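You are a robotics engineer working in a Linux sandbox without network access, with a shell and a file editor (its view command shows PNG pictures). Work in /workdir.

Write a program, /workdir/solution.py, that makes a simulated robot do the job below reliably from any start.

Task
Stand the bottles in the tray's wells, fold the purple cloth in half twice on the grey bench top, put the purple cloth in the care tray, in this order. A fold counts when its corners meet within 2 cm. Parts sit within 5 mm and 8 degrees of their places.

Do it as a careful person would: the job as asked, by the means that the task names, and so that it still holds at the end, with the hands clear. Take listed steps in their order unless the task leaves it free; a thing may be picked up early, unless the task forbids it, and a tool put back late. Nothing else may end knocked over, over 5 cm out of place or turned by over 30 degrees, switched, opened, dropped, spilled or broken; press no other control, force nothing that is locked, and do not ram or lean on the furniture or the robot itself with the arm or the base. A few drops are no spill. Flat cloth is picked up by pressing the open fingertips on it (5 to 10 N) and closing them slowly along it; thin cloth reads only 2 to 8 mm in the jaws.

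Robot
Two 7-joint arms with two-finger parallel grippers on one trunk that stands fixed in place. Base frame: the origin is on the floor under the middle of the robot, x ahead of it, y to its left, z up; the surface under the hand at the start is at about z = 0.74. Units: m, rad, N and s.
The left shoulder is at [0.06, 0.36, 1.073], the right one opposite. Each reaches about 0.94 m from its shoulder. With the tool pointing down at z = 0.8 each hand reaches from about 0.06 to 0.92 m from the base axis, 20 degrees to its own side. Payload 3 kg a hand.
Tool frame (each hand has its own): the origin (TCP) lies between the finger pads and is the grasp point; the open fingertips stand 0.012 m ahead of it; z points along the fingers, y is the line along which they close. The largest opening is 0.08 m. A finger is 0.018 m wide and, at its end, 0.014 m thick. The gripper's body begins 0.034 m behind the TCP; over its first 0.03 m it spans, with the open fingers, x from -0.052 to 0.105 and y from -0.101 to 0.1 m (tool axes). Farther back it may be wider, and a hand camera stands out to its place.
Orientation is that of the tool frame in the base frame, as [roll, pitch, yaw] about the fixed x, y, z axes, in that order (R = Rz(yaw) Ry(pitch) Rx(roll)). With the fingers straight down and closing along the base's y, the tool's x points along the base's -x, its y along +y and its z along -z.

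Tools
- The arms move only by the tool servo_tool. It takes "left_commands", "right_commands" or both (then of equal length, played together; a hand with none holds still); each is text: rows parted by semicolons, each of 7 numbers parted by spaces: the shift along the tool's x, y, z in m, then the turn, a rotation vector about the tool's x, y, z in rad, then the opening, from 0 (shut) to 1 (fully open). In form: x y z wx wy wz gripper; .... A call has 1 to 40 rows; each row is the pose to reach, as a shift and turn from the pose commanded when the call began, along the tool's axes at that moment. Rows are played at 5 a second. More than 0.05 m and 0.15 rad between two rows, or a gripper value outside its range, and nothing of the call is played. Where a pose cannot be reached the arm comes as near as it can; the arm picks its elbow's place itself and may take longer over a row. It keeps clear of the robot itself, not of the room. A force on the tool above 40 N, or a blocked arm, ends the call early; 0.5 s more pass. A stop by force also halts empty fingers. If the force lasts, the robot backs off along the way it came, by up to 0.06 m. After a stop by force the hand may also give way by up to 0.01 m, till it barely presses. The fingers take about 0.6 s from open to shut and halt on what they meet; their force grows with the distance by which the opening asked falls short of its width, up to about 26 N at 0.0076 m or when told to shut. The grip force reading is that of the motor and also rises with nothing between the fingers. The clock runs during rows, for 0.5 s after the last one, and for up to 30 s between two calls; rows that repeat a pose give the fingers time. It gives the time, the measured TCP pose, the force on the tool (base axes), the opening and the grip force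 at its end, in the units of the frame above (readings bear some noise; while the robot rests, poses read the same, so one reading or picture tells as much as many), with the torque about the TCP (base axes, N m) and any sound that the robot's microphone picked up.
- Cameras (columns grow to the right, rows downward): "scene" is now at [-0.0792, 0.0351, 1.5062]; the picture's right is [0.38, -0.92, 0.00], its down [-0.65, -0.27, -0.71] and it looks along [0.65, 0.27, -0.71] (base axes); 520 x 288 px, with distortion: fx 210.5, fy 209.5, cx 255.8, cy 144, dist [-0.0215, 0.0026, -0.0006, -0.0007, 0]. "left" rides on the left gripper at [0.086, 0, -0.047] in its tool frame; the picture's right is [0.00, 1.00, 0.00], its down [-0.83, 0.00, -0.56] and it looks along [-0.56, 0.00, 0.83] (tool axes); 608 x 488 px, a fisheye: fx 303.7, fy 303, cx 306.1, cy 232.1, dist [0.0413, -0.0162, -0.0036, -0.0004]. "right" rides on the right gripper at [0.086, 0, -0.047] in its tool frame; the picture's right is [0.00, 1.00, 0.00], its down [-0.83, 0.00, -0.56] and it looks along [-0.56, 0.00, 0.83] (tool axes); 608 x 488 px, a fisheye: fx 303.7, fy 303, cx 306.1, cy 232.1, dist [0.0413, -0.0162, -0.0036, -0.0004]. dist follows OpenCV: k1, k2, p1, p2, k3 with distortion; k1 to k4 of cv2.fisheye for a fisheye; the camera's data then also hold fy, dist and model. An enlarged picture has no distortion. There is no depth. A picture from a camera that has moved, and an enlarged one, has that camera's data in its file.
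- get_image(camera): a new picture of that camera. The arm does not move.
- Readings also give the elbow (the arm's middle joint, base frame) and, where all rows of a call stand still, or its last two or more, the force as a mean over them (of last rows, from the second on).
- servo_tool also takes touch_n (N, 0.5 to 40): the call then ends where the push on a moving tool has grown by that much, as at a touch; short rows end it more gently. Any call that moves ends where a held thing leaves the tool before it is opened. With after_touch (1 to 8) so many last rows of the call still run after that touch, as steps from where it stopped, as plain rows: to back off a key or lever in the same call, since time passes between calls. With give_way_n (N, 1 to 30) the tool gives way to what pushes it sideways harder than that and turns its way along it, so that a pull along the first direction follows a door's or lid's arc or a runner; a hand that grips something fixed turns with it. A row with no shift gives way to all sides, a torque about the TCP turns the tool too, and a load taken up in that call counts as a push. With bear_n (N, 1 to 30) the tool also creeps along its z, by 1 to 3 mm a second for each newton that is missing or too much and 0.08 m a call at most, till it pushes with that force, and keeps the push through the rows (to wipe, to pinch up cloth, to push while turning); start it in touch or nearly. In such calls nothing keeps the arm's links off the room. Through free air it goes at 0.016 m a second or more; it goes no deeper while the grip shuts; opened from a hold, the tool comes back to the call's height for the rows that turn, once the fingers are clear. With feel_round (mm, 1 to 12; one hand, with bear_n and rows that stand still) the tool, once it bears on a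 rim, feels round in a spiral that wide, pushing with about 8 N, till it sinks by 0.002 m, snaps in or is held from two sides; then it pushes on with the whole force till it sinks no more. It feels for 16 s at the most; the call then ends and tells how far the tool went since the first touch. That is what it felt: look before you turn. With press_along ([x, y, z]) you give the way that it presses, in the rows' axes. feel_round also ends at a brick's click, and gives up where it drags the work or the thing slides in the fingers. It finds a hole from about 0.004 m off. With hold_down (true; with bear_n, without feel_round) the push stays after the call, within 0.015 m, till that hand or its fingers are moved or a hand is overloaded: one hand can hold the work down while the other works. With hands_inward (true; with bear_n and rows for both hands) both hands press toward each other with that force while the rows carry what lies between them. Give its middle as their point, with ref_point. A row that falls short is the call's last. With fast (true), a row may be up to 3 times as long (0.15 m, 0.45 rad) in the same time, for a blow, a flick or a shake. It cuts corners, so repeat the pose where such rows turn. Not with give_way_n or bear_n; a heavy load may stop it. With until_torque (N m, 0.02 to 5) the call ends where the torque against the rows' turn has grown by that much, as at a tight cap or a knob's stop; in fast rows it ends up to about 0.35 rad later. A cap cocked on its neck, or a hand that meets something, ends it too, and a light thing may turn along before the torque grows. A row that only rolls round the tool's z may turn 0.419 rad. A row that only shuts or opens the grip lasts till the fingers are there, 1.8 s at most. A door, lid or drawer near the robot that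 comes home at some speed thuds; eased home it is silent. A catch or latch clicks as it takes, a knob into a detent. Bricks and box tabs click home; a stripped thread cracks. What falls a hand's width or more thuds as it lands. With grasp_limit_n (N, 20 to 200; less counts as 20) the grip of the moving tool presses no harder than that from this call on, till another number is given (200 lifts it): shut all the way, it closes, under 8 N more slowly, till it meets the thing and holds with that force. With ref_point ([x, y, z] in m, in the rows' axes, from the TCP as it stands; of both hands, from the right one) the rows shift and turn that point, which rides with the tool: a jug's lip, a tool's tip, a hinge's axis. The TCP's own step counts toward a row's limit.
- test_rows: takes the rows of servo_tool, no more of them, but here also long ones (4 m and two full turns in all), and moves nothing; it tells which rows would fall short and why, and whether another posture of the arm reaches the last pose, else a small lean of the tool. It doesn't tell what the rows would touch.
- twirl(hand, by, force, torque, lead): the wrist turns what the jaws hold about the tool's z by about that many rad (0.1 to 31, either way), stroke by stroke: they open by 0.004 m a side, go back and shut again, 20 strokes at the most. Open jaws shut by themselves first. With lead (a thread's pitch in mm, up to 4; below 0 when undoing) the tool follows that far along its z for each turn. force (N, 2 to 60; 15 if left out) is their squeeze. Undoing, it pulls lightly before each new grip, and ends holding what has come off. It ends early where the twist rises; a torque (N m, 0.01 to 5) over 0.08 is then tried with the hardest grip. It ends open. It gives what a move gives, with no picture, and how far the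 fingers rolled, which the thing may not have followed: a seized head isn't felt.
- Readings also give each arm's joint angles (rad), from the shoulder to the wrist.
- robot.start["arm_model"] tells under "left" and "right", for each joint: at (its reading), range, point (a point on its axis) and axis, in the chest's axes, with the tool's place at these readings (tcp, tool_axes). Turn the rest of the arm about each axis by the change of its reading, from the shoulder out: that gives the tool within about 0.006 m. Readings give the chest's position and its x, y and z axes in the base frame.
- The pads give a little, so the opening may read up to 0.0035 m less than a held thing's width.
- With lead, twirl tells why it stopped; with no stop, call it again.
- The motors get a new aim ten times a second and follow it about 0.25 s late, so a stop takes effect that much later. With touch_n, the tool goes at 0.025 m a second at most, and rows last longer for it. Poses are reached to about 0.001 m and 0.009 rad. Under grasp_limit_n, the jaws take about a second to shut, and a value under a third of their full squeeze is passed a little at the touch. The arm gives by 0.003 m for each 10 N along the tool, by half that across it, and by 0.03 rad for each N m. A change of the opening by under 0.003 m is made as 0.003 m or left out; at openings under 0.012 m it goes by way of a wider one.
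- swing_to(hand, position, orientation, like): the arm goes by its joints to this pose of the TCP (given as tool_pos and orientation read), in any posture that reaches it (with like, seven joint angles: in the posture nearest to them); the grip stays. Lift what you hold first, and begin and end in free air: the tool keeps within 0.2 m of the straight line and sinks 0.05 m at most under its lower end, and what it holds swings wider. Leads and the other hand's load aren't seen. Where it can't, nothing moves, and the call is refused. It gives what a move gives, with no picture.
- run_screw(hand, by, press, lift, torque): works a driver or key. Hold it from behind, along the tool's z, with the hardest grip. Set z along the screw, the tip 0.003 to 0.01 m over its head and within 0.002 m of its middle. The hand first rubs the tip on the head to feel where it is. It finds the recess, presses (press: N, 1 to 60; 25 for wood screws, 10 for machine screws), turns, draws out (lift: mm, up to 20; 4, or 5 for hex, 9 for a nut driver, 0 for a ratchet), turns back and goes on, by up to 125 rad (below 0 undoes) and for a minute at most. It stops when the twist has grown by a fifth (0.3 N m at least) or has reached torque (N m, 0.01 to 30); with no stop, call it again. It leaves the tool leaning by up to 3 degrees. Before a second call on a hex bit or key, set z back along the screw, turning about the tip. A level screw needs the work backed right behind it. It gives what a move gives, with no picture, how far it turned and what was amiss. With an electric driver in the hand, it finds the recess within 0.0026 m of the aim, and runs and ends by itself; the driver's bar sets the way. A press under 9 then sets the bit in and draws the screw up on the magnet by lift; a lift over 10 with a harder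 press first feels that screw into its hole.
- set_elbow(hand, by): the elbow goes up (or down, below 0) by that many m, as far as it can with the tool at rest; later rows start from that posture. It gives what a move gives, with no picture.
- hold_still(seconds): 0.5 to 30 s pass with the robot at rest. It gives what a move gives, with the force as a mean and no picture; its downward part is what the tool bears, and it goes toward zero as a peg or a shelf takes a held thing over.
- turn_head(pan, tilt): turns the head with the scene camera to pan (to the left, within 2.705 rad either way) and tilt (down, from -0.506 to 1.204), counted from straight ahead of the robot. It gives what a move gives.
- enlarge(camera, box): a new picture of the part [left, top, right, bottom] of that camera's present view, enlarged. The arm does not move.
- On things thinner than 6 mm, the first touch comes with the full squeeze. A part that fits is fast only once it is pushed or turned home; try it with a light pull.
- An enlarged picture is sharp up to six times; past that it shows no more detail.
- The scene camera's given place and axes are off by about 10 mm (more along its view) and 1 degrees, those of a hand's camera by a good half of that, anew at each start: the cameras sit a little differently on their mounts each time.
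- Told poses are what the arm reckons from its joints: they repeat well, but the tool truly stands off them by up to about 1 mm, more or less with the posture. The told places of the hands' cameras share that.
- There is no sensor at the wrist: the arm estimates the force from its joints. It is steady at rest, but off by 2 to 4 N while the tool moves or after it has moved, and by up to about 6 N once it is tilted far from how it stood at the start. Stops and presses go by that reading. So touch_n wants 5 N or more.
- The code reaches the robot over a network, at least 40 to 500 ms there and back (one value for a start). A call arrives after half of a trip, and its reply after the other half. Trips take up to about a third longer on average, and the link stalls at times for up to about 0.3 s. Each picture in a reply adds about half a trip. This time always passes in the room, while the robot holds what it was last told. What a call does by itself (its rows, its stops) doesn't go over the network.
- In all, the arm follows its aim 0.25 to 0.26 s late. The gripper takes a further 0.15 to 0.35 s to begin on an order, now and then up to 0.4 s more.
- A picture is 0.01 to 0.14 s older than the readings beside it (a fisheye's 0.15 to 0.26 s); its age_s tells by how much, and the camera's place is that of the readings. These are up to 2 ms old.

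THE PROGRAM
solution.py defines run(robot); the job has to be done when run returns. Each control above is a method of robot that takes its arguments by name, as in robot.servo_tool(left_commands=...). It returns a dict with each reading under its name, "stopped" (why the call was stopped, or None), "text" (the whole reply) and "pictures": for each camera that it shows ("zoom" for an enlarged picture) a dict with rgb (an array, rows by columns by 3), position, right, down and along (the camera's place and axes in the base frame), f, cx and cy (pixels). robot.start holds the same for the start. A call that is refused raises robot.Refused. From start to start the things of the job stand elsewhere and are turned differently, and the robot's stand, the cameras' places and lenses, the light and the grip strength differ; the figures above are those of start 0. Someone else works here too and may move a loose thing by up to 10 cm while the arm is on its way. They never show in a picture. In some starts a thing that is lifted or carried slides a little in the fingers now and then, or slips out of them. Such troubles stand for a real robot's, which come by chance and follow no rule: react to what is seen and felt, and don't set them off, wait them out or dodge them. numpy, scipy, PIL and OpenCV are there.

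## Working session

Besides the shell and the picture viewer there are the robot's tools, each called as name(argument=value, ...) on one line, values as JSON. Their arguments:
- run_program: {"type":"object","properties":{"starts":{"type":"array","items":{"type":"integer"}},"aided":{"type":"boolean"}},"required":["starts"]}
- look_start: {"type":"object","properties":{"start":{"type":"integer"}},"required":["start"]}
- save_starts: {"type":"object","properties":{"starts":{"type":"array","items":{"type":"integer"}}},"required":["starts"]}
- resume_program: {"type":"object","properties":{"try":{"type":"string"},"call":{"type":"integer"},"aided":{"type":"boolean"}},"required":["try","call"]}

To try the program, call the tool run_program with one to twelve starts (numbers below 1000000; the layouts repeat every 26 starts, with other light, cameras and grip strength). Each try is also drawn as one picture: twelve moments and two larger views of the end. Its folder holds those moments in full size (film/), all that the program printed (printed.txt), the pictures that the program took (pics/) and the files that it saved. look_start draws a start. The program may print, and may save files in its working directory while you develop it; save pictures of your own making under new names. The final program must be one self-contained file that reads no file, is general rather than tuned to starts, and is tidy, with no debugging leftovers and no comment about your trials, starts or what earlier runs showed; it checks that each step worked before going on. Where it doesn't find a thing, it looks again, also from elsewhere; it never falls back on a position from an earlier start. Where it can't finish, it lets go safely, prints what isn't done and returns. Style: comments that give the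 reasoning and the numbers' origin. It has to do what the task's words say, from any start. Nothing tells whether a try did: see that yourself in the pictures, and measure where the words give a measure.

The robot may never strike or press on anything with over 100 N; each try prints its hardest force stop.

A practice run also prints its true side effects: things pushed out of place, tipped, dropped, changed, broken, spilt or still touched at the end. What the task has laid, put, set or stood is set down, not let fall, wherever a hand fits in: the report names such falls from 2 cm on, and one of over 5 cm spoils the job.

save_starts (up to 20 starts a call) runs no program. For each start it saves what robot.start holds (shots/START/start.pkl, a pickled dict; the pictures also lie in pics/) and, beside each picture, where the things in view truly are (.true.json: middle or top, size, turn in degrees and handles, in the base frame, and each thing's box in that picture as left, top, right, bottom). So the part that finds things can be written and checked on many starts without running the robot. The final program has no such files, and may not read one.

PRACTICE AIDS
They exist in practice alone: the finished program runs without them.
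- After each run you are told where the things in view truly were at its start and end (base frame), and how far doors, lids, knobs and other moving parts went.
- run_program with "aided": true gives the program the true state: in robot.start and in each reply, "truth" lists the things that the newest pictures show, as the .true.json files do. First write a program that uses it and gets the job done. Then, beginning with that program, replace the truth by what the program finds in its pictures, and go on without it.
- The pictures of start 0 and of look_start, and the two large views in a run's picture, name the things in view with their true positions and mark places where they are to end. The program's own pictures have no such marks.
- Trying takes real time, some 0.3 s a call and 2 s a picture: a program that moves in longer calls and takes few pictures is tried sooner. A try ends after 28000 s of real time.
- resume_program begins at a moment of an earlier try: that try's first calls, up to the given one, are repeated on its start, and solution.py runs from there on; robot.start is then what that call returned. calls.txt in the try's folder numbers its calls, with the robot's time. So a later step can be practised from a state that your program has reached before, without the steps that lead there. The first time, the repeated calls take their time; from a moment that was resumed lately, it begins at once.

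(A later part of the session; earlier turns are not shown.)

```bash
cd /workdir && wc -l src/*.py && cat src/p0_core.py
```

```text
  423 src/p0_core.py
  301 src/p1_things.py
  208 src/p2_bench.py
  248 src/p3_bottles.py
  118 src/p4_outline.py
  201 src/p5_handling.py
  310 src/p6_folding.py
   47 src/p9_main.py
 1856 total
"""Stand three bottles in the tray's wells, fold the cloth twice, lay it in the tray.

All lengths are in metres and all places in the base frame. A hand's pose is the array
[x, y, z, yaw, lean, roll]; with the three angles at zero the fingers point straight down
and the camera sits on the side of the robot.
"""
from collections import namedtuple
from contextlib import suppress
from itertools import permutations, product

import cv2
import numpy as np
from scipy import ndimage
from scipy.optimize import least_squares
from scipy.spatial.transform import Rotation

HANDS = ("left", "right")
SIDE = {"left": 1.0, "right": -1.0}
OTHER = {"left": "right", "right": "left"}
UP = np.array([0.0, 0.0, 1.0])

# From the robot's description.
BENCH_Z = 0.74
SHOULDER = {hand: np.array([0.06, 0.36 * SIDE[hand], 1.073]) for hand in HANDS}
FINGERTIP = 0.012                       # the tips stand this far ahead of the TCP
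FULL_OPENING = 0.08
CAMERA_AT = np.array([0.086, 0.0, -0.047])
CAMERA_TILT = 0.597                     # a hand's camera looks this far across its fingers
ROW_SHIFT, ROW_TURN = 0.048, 0.14       # just under what one row may do

# Where an idle hand waits: in front of its shoulder, over everything on the bench.
PARK = {hand: np.array([0.42, 0.45 * SIDE[hand], 1.10, 0, 0, 0]) for hand in HANDS}
EASY_JOINTS = [0.0, -0.4, 0.0, 2.4, 0.0, 1.1, 0.0]      # elbow on top, far from every limit


class Setback(Exception):
    """A step did not work out; the caller looks again and has another go."""


# ------------------------------------------------------------------------------ geometry

def unit(v):
    v = np.asarray(v, float)
    return v / (np.linalg.norm(v, axis=-1, keepdims=True) + 1e-12)


def length(v):
    return np.linalg.norm(v, axis=-1)


def heading(angle):
    return np.stack([np.cos(angle), np.sin(angle)], -1)


def bearing(v):
    return np.arctan2(v[..., 1], v[..., 0])


def wrap(angle, period=2 * np.pi):
    return (angle + period / 2) % period - period / 2


def across(v):
    """A level vector turned a quarter to the left."""
    return np.stack([-v[..., 1], v[..., 0]], -1)


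def at_height(xy, z):
    xy = np.asarray(xy, float)[..., :2]
    return np.concatenate([xy, np.broadcast_to(z, xy.shape[:-1])[..., None]], -1)


def pose_at(xy, z, yaw=0.0, lean=0.0):
    return np.array([xy[0], xy[1], z, yaw, lean, 0.0])


def shifted(pose, by):
    return pose + np.r_[by, np.zeros(6 - len(by))]


def raised(pose, z):
    return shifted(pose, [0, 0, z - pose[2]])


def backed_off(pose, by):
    return shifted(pose, -by * tool_axes(pose)[:, 2])


def tool_axes(pose):
    """The tool's axes as columns. A positive lean points the fingers away from the camera."""
    turn = Rotation.from_euler("ZYX", [pose[3], -pose[4], pose[5]])
    return turn.as_matrix() * [-1, 1, -1]


def reach_left(hand, pose, strain=0.0):
    """How much reach the arm has to spare at this pose; below zero it is out of reach.

    From the arm model: the last joint's axis is met 0.207 behind the TCP, the wrist lies
    0.088 beside that and can get 0.719 from the shoulder, of which 0.70 is used, or by some
    strain more. The last joint turns 2.08 rad inward and 3.65 outward; the elbow's swing
    takes up some 0.4.
    """
    along = tool_axes(pose)[:, 2]
    out = pose[:3] - 0.207 * along - SHOULDER[hand]
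    wrist = out - 0.088 * unit(out - (out @ along) * along)
    inward = SIDE[hand] * (pose[3] - bearing(out))
    return min(0.70 + strain - length(wrist), 0.2 * (1.65 - inward), 0.2 * (inward + 3.3))


def pose_to_view(point, distance, yaw, lean):
    """The pose whose camera has a point in the clear part of its view, above the fingers."""
    pose = pose_at([0, 0], 0, yaw, lean)
    axes = tool_axes(pose)
    sight = axes @ [-np.sin(CAMERA_TILT - 0.2), 0, np.cos(CAMERA_TILT - 0.2)]
    return shifted(pose, point - distance * sight - axes @ CAMERA_AT)


class Grid:
    """A level raster of the base frame: rows run along x, columns along y."""

    def __init__(self, low, high, cell):
        self.low, self.cell = np.array(low, float), cell
        self.xy = np.stack(np.meshgrid(*(np.arange(a, b, cell) for a, b in zip(low, high)),
                                       indexing="ij"), -1)

    def place(self, index):
        return self.low + np.asarray(index) * self.cell

    def read(self, values, xy):
        index = np.moveaxis((np.asarray(xy) - self.low) / self.cell, -1, 0)
        flat = ndimage.map_coordinates(values.astype(np.float32), index.reshape(2, -1), order=1)
        return flat.reshape(index.shape[1:])


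# All of the bench that a hand can get to.
WORKSPACE = Grid((0.24, -0.50), (1.02, 0.86), 0.004)


# ------------------------------------------------------------------------------ pictures

class Picture:
    """A picture with its lens, and with the camera's pose as corrected for its mount."""

    def __init__(self, data, camera, mount, grey):
        self.data, self.camera, self.grey = data, camera, grey
        self.layers = {}
        told = np.stack([data["right"], data["down"], data["along"]], 1)
        self.position = data["position"] + told @ mount[:3]
        self.axes = told @ Rotation.from_rotvec(mount[3:]).as_matrix()
        self.size = np.array(data["rgb"].shape[1::-1])

    def remounted(self, mount):
        twin = Picture(self.data, self.camera, mount, self.grey)
        twin.layers = self.layers
        return twin

    def project(self, points):
        x, y, z = np.moveaxis((points - self.position) @ self.axes, -1, 0)
        lens, k = self.data, self.data.get("dist")
        if lens.get("model") == "fisheye":
            r = np.hypot(x, y) + 1e-12
            t = np.arctan2(r, z)
            scale = t * (1 + k[0] * t**2 + k[1] * t**4 + k[2] * t**6 + k[3] * t**8) / r
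        else:
            z = np.maximum(z, 1e-3)
            r2 = np.minimum((x * x + y * y) / z**2, 4.0)
            scale = (1 + k[0] * r2 + k[1] * r2**2) / z if k is not None else 1 / z
        return np.stack([lens["cx"] + lens["f"] * scale * x,
                         lens["cy"] + lens.get("fy", lens["f"]) * scale * y], -1)

    def sees(self, points):
        """Whether points fall in the frame, clear of the hand's own fingers and the dark rim."""
        pixels = self.project(points)
        inside = ((pixels > 2) & (pixels < self.size - 3)).all(-1)
        if self.camera in HANDS:
            x, y, z = np.moveaxis(unit((points - self.position) @ self.axes), -1, 0)
            inside &= (y < 0.24) & (z > 0.50)
        return inside

    def pixel_size(self, point):
        return length(point - self.position) / self.data["f"]

    def layer(self, name):
        """One measure of colour for every pixel, with the bench top as neutral and as 1."""
        if not self.layers:
            smooth = cv2.GaussianBlur(self.data["rgb"].astype(np.float32), (0, 0), 0.8)
            r, g, b = np.moveaxis((smooth + 4) / self.grey.astype(np.float32), -1, 0)
            red, blue = np.log(r / g), np.log(b / g)
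            light = (r + g + b) / 3
            self.layers.update(red=red, blue=blue, light=light, dark=-light, unblue=-b,
                               warm=red - blue, tint=np.hypot(red, blue))
        return self.layers[name]

    def read(self, name, pixels):
        return ndimage.map_coordinates(self.layer(name), [pixels[..., 1], pixels[..., 0]],
                                       order=1, mode="nearest")


def bench_grey(data):
    """The bench top's colour to this camera: the median of the neutral pixels that fall on it."""
    plain = Picture(data, None, np.zeros(6), None)
    points = at_height(Grid((0.45, -0.45), (0.90, 0.50), 0.01).xy, BENCH_Z)
    u, v = plain.project(points)[plain.sees(points)].astype(int).T
    colours = data["rgb"][v, u] + 4.0
    tint = np.ptp(np.log(colours), axis=1)
    return np.median(colours[tint <= np.percentile(tint, 60)], axis=0)


def ramp(value, low, high):
    """0 at low, 1 at high and straight between them: a soft threshold."""
    return np.clip((value - low) / (high - low), 0, 1)


# A stretch of a model's outline: its points, a step outward from each of them, and the layer
# that falls off in that direction.
Edge = namedtuple("Edge", "points outward layer")


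def trace(picture, edge, reach):
    """Where, within reach of a modelled edge, the picture has it: pixels, normals, found."""
    pixels = picture.project(edge.points)
    normals = across(unit(np.gradient(pixels, axis=0)))
    outward = picture.project(edge.points + 0.002 * edge.outward) - pixels
    normals *= np.sign((outward * normals).sum(1))[:, None]
    span = max(2.5, reach / picture.pixel_size(edge.points.mean(0)))
    steps = np.arange(-span, span, 0.2)
    values = picture.read(edge.layer, pixels[:, None] + steps[:, None] * normals[:, None])
    fall = -ndimage.gaussian_filter1d(values, 4, axis=1, order=1, mode="nearest") / 0.2
    best = fall.argmax(1)
    # Grain gives slopes of about 0.01 a pixel; a real edge is several times steeper.
    found = (fall.max(1) > 0.03) & (best > 2) & (best < len(steps) - 3) & picture.sees(edge.points)
    return pixels + steps[best, None] * normals, normals, found


def fit_edges(model, guess, spread, reaches):
    """Fit a model's numbers to the edges in pictures, searching ever more narrowly.

    model(numbers) gives (picture, edge) pairs; spread says how far each number may plausibly
    lie from its guess. Returns the numbers and the share of the visible outline that lies
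    within 0.7 mm of an edge, which tells a true fit from a false one.
    """
    guess = np.array(guess, float)
    numbers = guess
    for reach in reaches:
        traced = [trace(picture, edge, reach) for picture, edge in model(numbers)]

        def misfit(trial):
            rows = [((picture.project(edge.points) - pixels) * normals).sum(1)[found]
                    * picture.pixel_size(edge.points[0])
                    for (picture, edge), (pixels, normals, found) in zip(model(trial), traced)]
            return np.concatenate(rows + [0.0003 * (trial - guess) / spread])

        result = least_squares(misfit, numbers, loss="cauchy", f_scale=reach / 5,
                               x_scale=spread, max_nfev=15, gtol=None)
        numbers = result.x
    visible = sum(picture.sees(edge.points).sum() for picture, edge in model(numbers))
    return numbers, (np.abs(result.fun[:-len(guess)]) < 0.0007).sum() / max(visible, 20)


# ------------------------------------------------------------------------------ the robot

class Rig:
    """The robot's controls in terms of absolute poses and corrected pictures."""

    def __init__(self, robot):
        self.robot = robot
        self.readings = robot.start
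        self.aim = {hand: np.zeros(6) for hand in HANDS}
        self.aim = {hand: self.pose(hand) for hand in HANDS}
        self.opening = {hand: FULL_OPENING if self.width(hand) > 0.03 else 0.0 for hand in HANDS}
        self.mount = {camera: np.zeros(6) for camera in (*HANDS, "scene")}
        self.lens, self.grey = {}, {}

    def pose(self, hand):
        axes = Rotation.from_euler("xyz", self.readings[hand + "_orientation"]).as_matrix()
        yaw, pitch, roll = Rotation.from_matrix(axes * [-1, 1, -1]).as_euler("ZYX")
        yaw = self.aim[hand][3] + wrap(yaw - self.aim[hand][3])
        return np.r_[self.readings[hand + "_tool_pos"], yaw, -pitch, roll]

    def width(self, hand):
        return self.readings[hand + "_width"]

    def rows(self, hand, track):
        start, axes = self.aim[hand], tool_axes(self.aim[hand])
        rows = [[*(pose[:3] - start[:3]) @ axes,
                 *Rotation.from_matrix(axes.T @ tool_axes(pose)).as_rotvec(),
                 opening / FULL_OPENING] for pose, opening in track]
        return "; ".join(" ".join(f"{value:.5f}" for value in row) for row in rows)

    def play(self, tracks, **options):
        """Play a list of (pose, opening) for each hand. Returns why it stopped, or None."""
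        for first in range(0, len(next(iter(tracks.values()))), 40):
            part = {hand: track[first:first + 40] for hand, track in tracks.items()}
            self.readings = self.robot.servo_tool(
                **{hand + "_commands": self.rows(hand, track) for hand, track in part.items()},
                **options)
            stopped = self.readings["stopped"]
            for hand, track in part.items():
                self.aim[hand], self.opening[hand] = track[-1]
                measured = self.pose(hand)
                off = measured - self.aim[hand]
                # Rows count from the commanded pose, which a stop or a press leaves elsewhere.
                if length(off[3:]) > 0.016 or "measured one" in (stopped or ""):
                    self.aim[hand] = measured
                elif length(off[:3]) > 0.003 or stopped or "bear_n" in options:
                    self.aim[hand] = np.r_[measured[:3], self.aim[hand][3:]]
            if stopped:
                return stopped
        return None

    def legs(self, routes, speed, turn=ROW_TURN):
        """Rows along each hand's poses in turn, with the hands in step and every leg eased."""
        tracks = {hand: [] for hand in routes}
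        at = dict(self.aim)
        for goals in zip(*routes.values()):
            ways = {hand: goal - at[hand] for hand, goal in zip(routes, goals)}
            rows = max(max(length(way[:3]) / min(speed / 5, ROW_SHIFT), length(way[3:]) / turn)
                       for way in ways.values())
            count = int(np.ceil(1.3 * rows + 1e-9))
            for u in np.arange(1, count + 1) / count:
                eased = u - 0.25 * np.sin(2 * np.pi * u) / (2 * np.pi)
                for hand, way in ways.items():
                    tracks[hand].append((at[hand] + eased * way, self.opening[hand]))
            at.update(zip(routes, goals))
        return tracks

    def move_hands(self, routes, speed=0.24):
        """Take hands through free air, and make sure that they got there."""
        # The last row is repeated: a hand's picture is a quarter of a second old.
        tracks = {hand: track + track[-1:] for hand, track in self.legs(routes, speed).items()}
        for _ in range(3):
            stopped = self.play(tracks)
            if stopped:
                raise Setback(stopped)
            misses = np.max([[length((self.pose(hand) - pose) * [1, 1, 1, 0.1, 0.1, 0.1])
                              for pose, _ in track] for hand, track in tracks.items()], axis=0)
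            if misses[-1] < 0.008:
                return
            self.raise_elbows(*HANDS)
            rest = {hand: [pose for pose, _ in track[misses.argmin():]] for hand, track in tracks.items()}
            tracks = self.legs(rest, 2 * speed)
        raise Setback("a hand fell short of its pose")

    def move(self, hand, *poses, speed=0.24):
        self.move_hands({hand: poses}, speed)

    def travel(self, hand, pose, height):
        """Rise to a safe height, cross over and come down on a pose."""
        start = self.aim[hand]
        self.move(hand, raised(start, max(start[2], height)),
                  raised(pose, max(pose[2], height)), pose)

    def settle(self, hand, pose):
        """Come onto a pose more closely than one move does, by making up what is missing."""
        for _ in range(3):
            off = pose - self.pose(hand)
            if length(off[:2]) < 0.0004 and length(off[3:]) < 0.006:
                break
            self.move(hand, self.aim[hand] + off, speed=0.08)

    def touch_down(self, hand, z, force=6.0):
        """Go straight down to z at the most. Returns whether something was met."""
        tracks = self.legs({hand: [raised(self.aim[hand], z)]}, speed=0.05)
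        return bool(self.play(tracks, touch_n=force))

    def grip(self, openings):
        self.play({hand: [(self.aim[hand], opening)] * 2 for hand, opening in openings.items()})

    def park(self, *hands):
        routes = {hand: [raised(self.aim[hand], max(self.aim[hand][2], 1.0)), PARK[hand]]
                  for hand in hands if length(self.aim[hand] - PARK[hand]) > 0.01}
        if routes:
            self.move_hands(routes)
        self.unwind(*hands)

    def unwind(self, *hands):
        """Swing back a shoulder that has turned over. Only for an empty hand, high in the air."""
        for hand in hands:
            if abs(self.readings[hand + "_joint angles"][0]) > 1.7:
                pose = self.aim[hand]
                # If that is refused the arm works on as it is, with less to spare.
                with suppress(self.robot.Refused):
                    self.readings = self.robot.swing_to(
                        hand=hand, position=pose[:3].tolist(), like=EASY_JOINTS,
                        orientation=Rotation.from_matrix(tool_axes(pose)).as_euler("xyz").tolist())

    def raise_elbows(self, *hands):
        """Put elbows back on top. They wander as the hands move, till the arms meet each other."""
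        for hand in hands:
            # The third joint is at zero when the elbow is straight over the line to the hand.
            if abs(self.readings[hand + "_joint angles"][2]) > 0.45:
                self.readings = self.robot.set_elbow(hand=hand, by=0.3)

    def look(self, camera):
        data = self.robot.get_image(camera=camera)["pictures"][camera]
        self.lens[camera] = data
        if camera not in self.grey:
            self.grey[camera] = bench_grey(data)
        return Picture(data, camera, self.mount[camera], self.grey[camera])

    def look_closely(self, hand, points):
        """An enlarged picture from a hand's camera that takes in the given points."""
        if hand not in self.lens:
            self.look(hand)
        pose = self.pose(hand)
        axes = tool_axes(pose)
        sin, cos = np.sin(CAMERA_TILT), np.cos(CAMERA_TILT)
        now = dict(self.lens[hand], position=pose[:3] + axes @ CAMERA_AT, right=axes[:, 1],
                   down=axes @ [-cos, 0, -sin], along=axes @ [-sin, 0, cos])
        whole = Picture(now, hand, self.mount[hand], None)
        pixels = whole.project(np.reshape(points, (-1, 3)))
        low = np.clip(pixels.min(0), 0, whole.size - 60)
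        high = np.clip(pixels.max(0), low + 60, whole.size)
        reply = self.robot.enlarge(camera=hand, box=[int(v) for v in (*low, *high)])
        return Picture(reply["pictures"]["zoom"], hand, self.mount[hand], self.grey[hand])


def cube(middle, half):
    """The corners of a box, to say what a picture should take in."""
    signs = np.array([[x, y, z] for x in (-1, 1) for y in (-1, 1) for z in (-1, 1)])
    return middle + signs * half
```

```bash
cd /workdir && cat src/p5_handling.py
```

```text
# ------------------------------------------------------------------------------ handling cloth

NARROWEST, WIDEST = 0.118, 0.25     # spans: the hands all but touch; a whole hem between them
LOW_Z = BENCH_Z + 0.024             # the tips pass 1 cm over cloth that lies on the bench
HANG_Z = 1.10                       # a cloth held near a corner hangs clear of the bench
OVERHANG = 0.015                    # this much cloth stands out level past the edge; 0.025 droops
EDGE_TILT = 0.6                     # tilted so far, the lower finger gets under the overhang
ANY_YAW = np.arange(-4, 4, 0.4)
PINCH_OPENING = 0.028               # so narrow a pinch takes the top layer only


def stance(xy, z, span, turn=0.0, tilt=0.0):
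    """Both hands side by side about a middle. With a tilt, the fingers point away from the robot."""
    return np.array([xy[0], xy[1], z, span, turn, tilt])


def hand_poses(stance):
    """The hands' poses in a stance: cameras outward, jaws closing across the line between them."""
    z, span, turn, tilt = stance[2:]
    # Close together, or one behind the other, the wrists have to lean apart to clear each other.
    lean = np.clip(0.2 + 0.1 * abs(turn) - 2.0 * (span - 0.12), 0.0, 0.3)
    out = span / 2 * across(heading(turn))
    return {hand: np.array([*(stance[:2] + SIDE[hand] * out), z, turn - SIDE[hand] * np.pi / 2,
                            lean, SIDE[hand] * tilt]) for hand in HANDS}


def stance_on(left, right, z, tilt=0.0):
    return stance((left + right) / 2, z, length(left - right), turn_of(left, right), tilt)


def present_stance(rig):
    left, right = (rig.aim[hand] for hand in HANDS)
    return stance_on(left[:2], right[:2], (left[2] + right[2]) / 2, left[5])


def through(*stances):
    return {hand: [hand_poses(s)[hand] for s in stances] for hand in HANDS}


def take_stance(rig, goal):
    """Bring both hands into a stance: turn them while they are well apart, then close in."""
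    apart = raised(goal, CRUISE_Z + 0.03) + [0, 0, 0, 0.12, 0, 0]
    routes = through(apart, raised(goal, max(goal[2], 0.86)), goal)
    rig.move_hands({hand: [raised(rig.aim[hand], max(rig.aim[hand][2], CRUISE_Z))] + routes[hand]
                    for hand in HANDS})


def holds_cloth(rig, hand):
    """Empty jaws shut to 0.0002 or less; one layer keeps them 0.0009 apart."""
    return rig.width(hand) > 0.0006


def press(rig, *hands):
    """Lower the fingertips, hand by hand, till they bear on the cloth under them."""
    for hand in hands:
        pose = rig.aim[hand]
        rig.play({hand: [(raised(pose, z), rig.opening[hand])
                         for z in np.arange(pose[2], BENCH_Z + 0.0104, -0.0015)]}, touch_n=5)


def pinch(rig, *hands):
    """Press the open fingertips on the cloth and close them slowly along it."""
    empty = hands
    for opening in (PINCH_OPENING, 0.04):
        rig.grip({hand: opening for hand in empty})
        press(rig, *empty)
        rig.play({hand: [(rig.aim[hand], share * opening)
                         for share in np.r_[1, np.linspace(1, 0, 8), 0]] for hand in empty}, bear_n=7)
        rig.grip({hand: 0.0 for hand in empty})
        empty = [hand for hand in hands if not holds_cloth(rig, hand)]
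        if not empty:
            return
        rig.move_hands({hand: [raised(rig.aim[hand], LOW_Z)] for hand in empty})
    if len(empty) == len(hands):
        raise Setback("the fingers got no cloth")


def slide(rig, goals):
    """Press on the cloth and slide it over the bench, which is smoother than the pads."""
    press(rig, *goals)
    tracks = rig.legs({hand: [raised(goal, rig.aim[hand][2])] for hand, goal in goals.items()},
                      speed=0.09, turn=0.11)
    rig.play({hand: [(rig.aim[hand], rig.opening[hand])] + track + track[-1:]
              for hand, track in tracks.items()}, bear_n=4)
    rig.move_hands({hand: [raised(rig.aim[hand], BENCH_Z + 0.06)] for hand in goals}, speed=0.12)


def let_go_of_cloth(rig, *hands):
    rig.grip({hand: 0.04 for hand in hands})
    rig.move_hands({hand: [shifted(rig.aim[hand], [0, 0, 0.08])] for hand in hands}, speed=0.12)


def room_for(poses, opening, obstacles):
    """The least that any of these (hand, pose) has to spare, in reach or in clearance."""
    return min(min(reach_left(hand, pose) - 0.01, hand_clearance(pose, opening, obstacles))
               for hand, pose in poses)


def roomiest_hand(bench, at, to, turn, yaws, opening):
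    """A hand with room to go from one place to another, turning on its way, and its two poses."""
    obstacles = bench.obstacles(cloth=False)

    def poses(yaw):
        return [pose_at(at + u * (to - at), BENCH_Z + 0.014, yaw + u * turn) for u in (0, 0.5, 1)]

    def merit(choice):
        hand, yaw = choice
        room = room_for([(hand, pose) for pose in poses(yaw)], opening, obstacles)
        # The left hand is the one that is over the cloth already.
        return min(room, 0.015) - 0.001 * abs(yaw + turn / 2) - 0.002 * (hand == "right"), room

    hand, yaw = max(product(HANDS, yaws), key=merit)
    return (hand, *poses(yaw)[::2]) if merit((hand, yaw))[1] > 0 else None


def shove(bench, at, to, turn, closing=None):
    """Slide and turn the cloth with one wide-open hand, its jaws along a given bearing or any."""
    rig = bench.rig
    yaws = ANY_YAW if closing is None else closing + np.pi * np.arange(-2.5, 3)
    plan = roomiest_hand(bench, at, to, turn, yaws, FULL_OPENING)
    if plan is None:
        raise Setback("there is no room for a hand on the cloth")
    hand, start, goal = plan
    rig.park(OTHER[hand])
    rig.opening[hand] = FULL_OPENING
    rig.travel(hand, raised(start, LOW_Z + 0.004), CRUISE_Z)
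    slide(rig, {hand: goal})


def fetch(bench, outline):
    """Lift the cloth out of the tray, or out of a tight spot, and lay it on the clear strip."""
    rig, lane = bench.rig, np.array([bench.edge + 0.16, bench.lane])
    places = [outline.deepest(outline.middle + by * unit(lane - outline.middle), 0.02)
              for by in (0.0, 0.03, 0.06, 0.09)]
    plan = next(filter(None, (roomiest_hand(bench, at, at, 0.0, ANY_YAW, 0.04) for at in places)), None)
    if plan is None:
        raise Setback("no hand can get at the cloth")
    hand, start, _ = plan
    rig.park(OTHER[hand])
    rig.opening[hand] = PINCH_OPENING
    rig.travel(hand, raised(start, LOW_Z + 0.012), CRUISE_Z)
    pinch(rig, hand)
    rig.move(hand, within_reach(hand, raised(start, HANG_Z)), pose_at(lane - [0.04, 0], HANG_Z),
             pose_at(lane - [0.04, 0], 0.96), pose_at(lane + [0.08, 0], LOW_Z + 0.02), speed=0.16)
    let_go_of_cloth(rig, hand)


def take_overhang(bench, poses):
    """Take cloth that overhangs the bench's edge by its two faces, which leaves it unmarked.

    The lower finger goes down in front of the cloth, in under it and up to the edge; it
    stays there while the upper one shuts on it. Of each pose only y and the angles count.
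    """
    rig = bench.rig

    def lower_tip_at(pose, ahead, up, opening=FULL_OPENING):
        closing = np.array([np.cos(EDGE_TILT), 0, np.sin(EDGE_TILT)])
        tips = [bench.edge + ahead, pose[1], BENCH_Z + up] + opening / 2 * closing
        return np.r_[tips - FINGERTIP * tool_axes(pose)[:, 2], pose[3:]]

    def along(*places):
        return {hand: [lower_tip_at(pose, *place) for place in places] for hand, pose in poses.items()}

    rig.opening.update({hand: FULL_OPENING for hand in poses})
    rig.move_hands(along((-0.034, 0.02)), speed=0.16)
    rig.move_hands(along((-0.034, -0.028), (-0.003, -0.028), (-0.002, 0.004)), speed=0.06)
    # The jaws lag behind their order by about a row more than the arm does.
    openings = np.r_[np.linspace(FULL_OPENING, 0, 11), 0, 0]
    stopped = rig.play({hand: [(lower_tip_at(pose, -0.002, 0.004, before), opening)
                               for before, opening in zip(openings, openings[1:])]
                        for hand, pose in poses.items()})
    rig.grip({hand: 0.0 for hand in poses})
    if stopped or not all(holds_cloth(rig, hand) for hand in poses):
        rig.grip({hand: 0.015 for hand in poses})
        rig.move_hands(along((-0.03, 0.005, 0.015), (-0.03, 0.04, 0.015)), speed=0.1)
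        raise Setback("the fingers missed the overhanging cloth")
    rig.move_hands({hand: [shifted(rig.aim[hand], [0, 0, 0.02])] for hand in poses}, speed=0.1)


def stretch(rig):
    """Part the hands till the cloth between them is taut. Returns a span just short of that."""
    goal = present_stance(rig)
    goal[3] = WIDEST + 0.006
    rig.play(rig.legs(through(goal), speed=0.05), touch_n=5)
    return max(present_stance(rig)[3] - 0.006, NARROWEST)


def draw(bench, span):
    """Hang the held cloth in front of the bench and draw it on over the edge, like a tablecloth.

    The edge strokes out its folds, and the corners that hung lowest come to lie nearest.
    """
    def ahead(by, z):
        return stance([bench.edge + by, bench.lane], z, span)

    bench.rig.raise_elbows(*HANDS)
    bench.rig.move_hands(through(ahead(-0.04, HANG_Z - 0.02)))
    bench.rig.move_hands(through(ahead(-0.04, 0.93), ahead(0.10, 0.80), ahead(0.30, LOW_Z + 0.004)),
                         speed=0.16)
```

```bash
cd /workdir && cat src/p6_folding.py src/p9_main.py
```

```text
# ------------------------------------------------------------------------------ spreading

PINCH_INSET = 0.042         # a pinch on a hem leaves a lasting kink; 3 cm inside both hems, none


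def pinch_choices(bench, outline):
    """Stances for pinching two of the outline's tips, likeliest to open the cloth first.

    Held by two neighbouring corners it hangs flat. Held anywhere else it still comes out
    wider, with corners showing for the next go.
    """
    tips = [tip for tip in outline.tips() if tip.xy[0] > bench.edge - 0.01]
    inside = {tip.index: outline.deepest(tip.xy, PINCH_INSET) for tip in tips}
    choices = []
    for left, right in permutations(tips, 2):
        choice = stance_on(inside[left.index], inside[right.index], LOW_Z + 0.004)
        if abs(choice[4]) <= np.pi / 2:
            apart = length(left.xy - right.xy)
            neighbours = (1.5 if outline.is_hem(left, right) or outline.is_hem(right, left) else
                          0.2 if apart > CLOTH_SIDE + 0.02 else 1.0)
            merit = ((left.trust * right.trust * neighbours + 0.2 * min(apart, CLOTH_SIDE))
                     * (0.02 + ramp(choice[3], NARROWEST - 0.04, NARROWEST - 0.01)))
            choice[3] = max(choice[3], NARROWEST)
            choices.append((merit, choice))
    return [choice for _, choice in sorted(choices, key=lambda pair: -pair[0])]


def plan_spreading(bench, outline, shoved):
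    """The move that best opens the cloth out, or first brings it within both hands' reach."""
    obstacles = bench.obstacles(cloth=False)
    choices = pinch_choices(bench, outline)
    able = [room_for(hand_poses(raised(choice, BENCH_Z + 0.014)).items(), PINCH_OPENING, obstacles)
            > 0.004 and min(pose[0] for pose in hand_poses(choice).values()) > bench.edge + 0.025
            for choice in choices]
    overhangs = outline.points[:, 0].min() < bench.edge + 0.002
    if any(able) and (shoved or able[0] and not overhangs):
        return spread, choices[able.index(True)]
    at = outline.deepest(outline.middle, 0.05)
    to, turn = ((at + [0.08, 0], 0.0) if overhangs else
                (np.array([bench.edge + 0.19, bench.lane]), -choices[0][4] if choices else 0.0))
    if shoved and not overhangs or roomiest_hand(bench, at, to, turn, ANY_YAW, FULL_OPENING) is None:
        return fetch, outline
    return shove, at, to, turn


def spread(bench, choice):
    """Pinch the cloth in two places, hang it out between the hands and draw it onto the bench."""
    rig = bench.rig
    rig.opening.update({hand: PINCH_OPENING for hand in HANDS})
    take_stance(rig, choice)
    pinch(rig, *HANDS)
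    hanging = stance([bench.edge + 0.12, bench.lane], HANG_Z, min(choice[3], WIDEST - 0.02))
    lifted = raised(choice, 0.95)
    rig.move_hands(through(*(lifted + u * (hanging - lifted) for u in np.linspace(0, 1, 4))))
    draw(bench, stretch(rig))
    let_go_of_cloth(rig, *HANDS)


# ------------------------------------------------------------------------------ folding

APEX_Z = BENCH_Z + 0.14     # half of the cloth hangs from the hands; a crease does not roll later
GRIP_INSET = 0.021          # from a corner along its hem, so that the whole pad is on cloth


def lies_ready(bench, corners, overhang=OVERHANG, slack=0.005):
    return (np.abs(bench.edge - corners[:, 0] - overhang).max() < slack
            and abs(corners[:, 1].mean() - bench.lane) < 0.025)


def pull_hem_to_edge(bench, hem):
    """Pull the flat cloth by its near corners till they overhang. Pushed, it would pleat."""
    inward = -across(unit(hem[0] - hem[1]))
    start = stance_on(*(hem + 0.045 * inward), LOW_Z)
    start[3] -= 0.05
    bench.rig.opening.update({hand: 0.0 for hand in HANDS})
    take_stance(bench.rig, start)
    slide(bench.rig, hand_poses(stance([bench.edge - OVERHANG + 0.045, bench.lane], LOW_Z, start[3])))


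def take_corners(bench, corners):
    """Take two overhanging corners. Returns how far the cloth reaches into each hand's jaws."""
    spare = np.clip(np.ptp(corners[:, 1]) - NARROWEST, 0, 2 * GRIP_INSET)
    inset = min(0.7 * spare, GRIP_INSET)        # on a narrow end, the left one gets the more
    span = max(np.ptp(corners[:, 1]) - spare, NARROWEST)
    ready = stance([bench.edge + 0.08, corners[0, 1] - inset - span / 2], 0.85, span)
    take_stance(bench.rig, ready)
    take_overhang(bench, hand_poses(ready + [0, 0, 0, 0, 0, EDGE_TILT]))
    return bench.edge + 0.002 - corners[:, 0]


def see_corner(rig, hand, expected, direction):
    """The lying cloth's corner on a hand's side: its farthest point in a diagonal direction."""
    grid = Grid(expected - 0.05, expected + 0.05, 0.001)
    picture = rig.look_closely(hand, cube(at_height(expected, BENCH_Z), [0.055, 0.055, 0.005]))
    mask, seen = cloth_mask(picture, grid, BENCH_Z + 0.002)
    places = grid.xy[mask]
    if len(places) > 200:
        corner = places[np.argsort(places @ direction)[-6:]].mean(0)
        if np.abs(corner - expected).max() < 0.045 and grid.read(seen, corner + 0.004 * direction):
            return corner
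    raise Setback("the corner to fold onto can't be seen")


def lay_over(bench, targets, flaps, insets):
    """Carry the held corners over the cloth and lay them on the two opposite ones.

    Each hand's camera sees its target on the way, and again just before the end, since
    the lower layer creeps as the fold rolls over it.
    """
    rig = bench.rig
    start = present_stance(rig)
    way = np.sign(targets[0, 0] - start[0])

    def landing():
        places = targets - np.c_[way * flaps, insets * [1, -1]]
        goal = stance_on(*places, LOW_Z)
        goal[3] = start[3]
        return goal

    def look():
        if not all(holds_cloth(rig, hand) for hand in HANDS):
            raise Setback("the cloth slipped out of the fingers")
        return np.array([see_corner(rig, hand, target, np.array([way, SIDE[hand]]))
                         for hand, target in zip(HANDS, targets)])

    def part_way(share, z):
        return raised(start + share * (landing() - start), z)

    rig.move_hands(through(part_way(0.22, 0.83), part_way(0.5, APEX_Z)), speed=0.12)
    rig.raise_elbows(*HANDS)
    targets = look()
    rig.move_hands(through(part_way(0.75, 0.83), part_way(0.94, 0.785)), speed=0.1)
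    targets = look()
    rig.move_hands(through(landing()), speed=0.05)
    let_go_of_cloth(rig, *HANDS)


def fold_sheet(bench, hem):
    """Hang the cloth by this hem, draw it flat, and fold it back toward the robot."""
    rig = bench.rig
    flaps = take_corners(bench, hem)
    span = present_stance(rig)[3] - 0.003
    rig.move_hands(through(stance([bench.edge + 0.10, bench.lane], HANG_Z - 0.03, span)))
    draw(bench, span)
    near = present_stance(rig)[0] - CLOTH_SIDE + flaps
    targets = np.c_[near, bench.lane + CLOTH_SIDE / 2 * np.array([1, -1])]
    # Let go low, the flap that stood in the jaws falls on ahead: its length and 6 mm more.
    lay_over(bench, targets, flaps + 0.006, np.full(2, GRIP_INSET))


def fold_strip(bench, corners):
    """Fold the strip's overhanging end onto its far end. Corners run from the near left one."""
    flaps = take_corners(bench, corners[:2])
    held = np.array([bench.rig.aim[hand][1] for hand in HANDS])
    # This end is laid 3 mm too far: going into the tray, the upper layers slip back by 6.
    lay_over(bench, corners[:1:-1], flaps + 0.001, np.abs(corners[:2, 1] - held))


# ------------------------------------------------------------------------------ stowing

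CORNER_OVERHANG = 0.022     # a corner is narrow, so it may stand out farther than a hem


def plan_stowing(bench, flap):
    """Poses that trail the hanging quarter into the compartment along one of its diagonals.

    It is best laid the same face up and with the fingers tilted as they took it: bent any
    other way, the clamped layers shift on each other. The hand leads away from the bottles.
    """
    middle, obstacles = on_tray(bench.tray, COMPARTMENT), bench.obstacles(cloth=False)
    half = 0.108                # of the quarter's diagonal
    choices = []
    for diagonal, face, turns, (tilt, height), lean in product(
            ([1, -1], [-1, -1]), (1, -1), (-1, 0), ((0.45, 0.044), (0.3, 0.032), (0.0, 0.03)),
            (0.0, 0.25, -0.25)):
        way = unit(on_tray(bench.tray, diagonal) - bench.tray[:2])
        yaw = bearing(way) % (2 * np.pi) + face * np.pi / 2 + turns * 2 * np.pi
        end = half - flap - 0.4 * height
        # The lowest corner touches down with the hand under way, so that it can't tuck under.
        poses = [np.r_[at_height(middle + along * way, TRAY_FLOOR_Z + up), yaw, lean, face * share * tilt]
                 for along, up, share in ((-half - 0.005, 2 * half + 0.005, 0.0),
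                                          (end - 0.02, height + 0.016, 1.0), (end, height, 1.0))]
        reach = min(reach_left("left", pose) for pose in (raised(poses[0], 1.07), *poses))
        gap = min(hand_clearance(pose, 0.03, obstacles) for pose in poses)
        liking = face + tilt - 2 * abs(lean) - 0.05 * abs(yaw)
        choices.append((min(reach - 0.005, gap - 0.002, 0) + 0.001 * liking, poses))
    return max(choices, key=lambda choice: choice[0])[1]


def stow(bench, corner):
    """Carry the folded cloth by its four corners, so that they can't part, into the tray."""
    rig = bench.rig
    route = plan_stowing(bench, bench.edge + 0.002 - corner[0])
    ready = pose_at([bench.edge + 0.08, corner[1]], 0.85, -np.pi / 2)
    rig.travel("left", ready, CRUISE_Z)
    take_overhang(bench, {"left": ready + [0, 0, 0, 0, 0, EDGE_TILT]})
    rig.move("left", raised(ready, 0.97), speed=0.12)
    # At this height the hanging cloth passes over the bottles.
    rig.move("left", raised(rig.aim["left"], 1.07), raised(route[0], 1.07), speed=0.16)
    if not holds_cloth(rig, "left"):
        raise Setback("the cloth slipped out of the fingers")
    rig.move("left", *route, speed=0.09)
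    let_go_of_cloth(rig, "left")


# ------------------------------------------------------------------------------ the cloth step

class Cloth:
    """How far the cloth has got. Every move starts from a fresh look at it."""

    def __init__(self, bench):
        self.bench = bench
        self.place = None
        self.folds = 0
        self.loose = 0.0            # once folded: the bearing from its middle to its corners
        self.last = None            # the move that was last begun

    def view(self, z=BENCH_Z + 0.003):
        """The whole outline from straight above, after a wider search if it has been moved."""
        rig = self.bench.rig
        for distance in (0.36 if self.folds else 0.44, 0.48, 0.52):
            pose = within_reach("left", pose_to_view(at_height(self.place, z), distance, 0.0, -0.26))
            rig.move_hands({hand: [raised(rig.aim[hand], max(rig.aim[hand][2], CRUISE_Z)), goal]
                            for hand, goal in zip(HANDS, (pose, PARK["right"]))})
            rig.unwind(*HANDS)
            rig.raise_elbows(*HANDS)
            picture = rig.look_closely("left", cube(at_height(self.place, z), [0.24, 0.24, 0]))
            try:
                outline = Outline(picture, self.place, z)
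            except Setback:
                self.place = self.bench.find_cloth()
                continue
            self.place = (outline.points.min(0) + outline.points.max(0)) / 2
            if outline.whole:
                return outline
        raise Setback("the cloth can't be seen whole")

    def advance(self):
        """Look, and make the next move. Returns True once the cloth lies folded in the tray."""
        bench = self.bench
        if self.place is None:
            self.place = bench.find_cloth()
            bench.choose_lane()
        outline = self.view()
        if self.folds and not outline.is_folded(self.folds):
            self.folds = 0
        beyond = past_compartment(bench.tray, outline.points)
        if self.folds == 2 and beyond.max() < 0.003:
            return True
        if np.mean(beyond < 0) > 0.15:
            self.folds = 0
            self.make(fetch, outline)
        else:
            (self.open_out, self.halve_strip, self.put_away)[self.folds](outline)
        return False

    def make(self, move, *how):
        """Make a move that leaves the cloth on the clear strip."""
        self.last, self.place = move, np.array([self.bench.edge + 0.15, self.bench.lane])
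        move(self.bench, *how)

    def open_out(self, outline):
        bench = self.bench
        hem, ends = outline.near_hem(), outline.near_corners()
        if (self.last is pull_hem_to_edge and lies_ready(bench, ends, slack=0.01)
                and np.ptp(ends[:, 1]) > CLOTH_SIDE - 0.03):
            self.make(fold_sheet, ends)
            self.folds, self.loose = 1, np.pi
        elif (hem is not None and hem[:, 0].min() > bench.edge + 0.002 and not outline.is_folded(1)
              and self.last not in (fold_sheet, fold_strip)):
            self.make(pull_hem_to_edge, hem)
        else:
            self.make(*plan_spreading(bench, outline, self.last is shove))

    def halve_strip(self, outline):
        """Turn the strip till its loose side is on the left and one end overhangs; fold it."""
        bench = self.bench
        corners = outline.corners_from(self.loose + 1.1)
        along = unit(corners[2:].mean(0) - corners[:2].mean(0))
        if along[0] > 0.98:
            corners[:2] = outline.near_corners()
        if lies_ready(bench, corners[:2]):
            self.make(fold_strip, corners)
            self.folds, self.loose = 2, np.pi / 4
            bench.find_tray()
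            return
        turn = -turn_of(*corners[:2]) if along[0] > 0.98 else -bearing(along)
        # Swung round too near the edge, its corners would sweep over it and droop.
        inside, beyond = (CLOTH_SIDE / 2, 0.03) if abs(turn) > 0.3 else (0.09, 0.0)
        self.make(shove, corners[:2].mean(0) + inside * along,
                  np.array([bench.edge - OVERHANG + inside + beyond, bench.lane]), turn, bearing(along))
        self.loose = np.pi / 2

    def put_away(self, outline):
        """Turn the quarter till its four corners overhang, pointing at the robot; stow it."""
        bench = self.bench
        corners = outline.corners_from(self.loose)
        along = unit(corners[2] - corners[0])
        if lies_ready(bench, corners[:1], CORNER_OVERHANG) and abs(bearing(along)) < 0.1:
            self.folds = 0          # if it drops on the way, it is folded afresh
            self.make(stow, corners[0])
            self.folds, self.place = 2, on_tray(bench.tray, COMPARTMENT)
            return
        beyond = 0.02 if abs(bearing(along)) > 0.3 else 0.0
        self.make(shove, corners[0] + 0.095 * along,
                  np.array([bench.edge - CORNER_OVERHANG + 0.095 + beyond, bench.lane]),
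                  -bearing(along), bearing(across(along)))
        self.loose = np.pi


# ------------------------------------------------------------------------------ the job

def let_go_safely(bench):
    """After a setback: set down what a hand still holds, and lift both hands clear."""
    rig = bench.rig
    shut = [hand for hand in HANDS if rig.opening[hand] == 0]
    for hand in shut:
        if holds_cap(rig, hand):
            rig.touch_down(hand, LOW_Z)
            let_go_of_bottle(rig, hand)
    if any(holds_cloth(rig, hand) and rig.opening[hand] == 0 for hand in shut):
        # It may hang in front of the bench, so it is drawn back on before it is let go.
        middle = np.mean([rig.aim[hand][:2] for hand in shut], axis=0)
        back = np.array([bench.edge + 0.26, bench.lane]) - middle
        rig.move_hands({hand: [raised(shifted(rig.aim[hand], 0.6 * back), max(rig.aim[hand][2], 0.82)),
                               np.r_[rig.aim[hand][:2] + back, LOW_Z + 0.02, rig.aim[hand][3:5], 0]]
                        for hand in shut}, speed=0.16)
    rig.grip({hand: CAP_OPENING for hand in HANDS})
    rig.move_hands({hand: [raised(rig.aim[hand], max(rig.aim[hand][2], CRUISE_Z))] for hand in HANDS})


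def persist(bench, move, goes):
    """Repeat a move till it reports its step done. Returns whether it did."""
    for _ in range(goes):
        try:
            if move():
                return True
        except (Setback, bench.rig.robot.Refused) as setback:
            print("Setback:", setback)
            with suppress(Setback, bench.rig.robot.Refused):
                let_go_safely(bench)
    return False


def run(robot):
    bench = Bench(Rig(robot))
    cloth = Cloth(bench)
    steps = [("finding the tray and the bench's edge", bench.survey, 3),
             ("standing the bottles in the wells", lambda: stand_bottles(bench), 24),
             ("folding the cloth twice and putting it in the tray", cloth.advance, 60)]
    while steps and persist(bench, *steps[0][1:]):
        steps.pop(0)
    with suppress(Setback, robot.Refused):
        bench.rig.park(*HANDS)
    print("Not done: " + "; ".join(name for name, _, _ in steps) if steps else "Done.")
```

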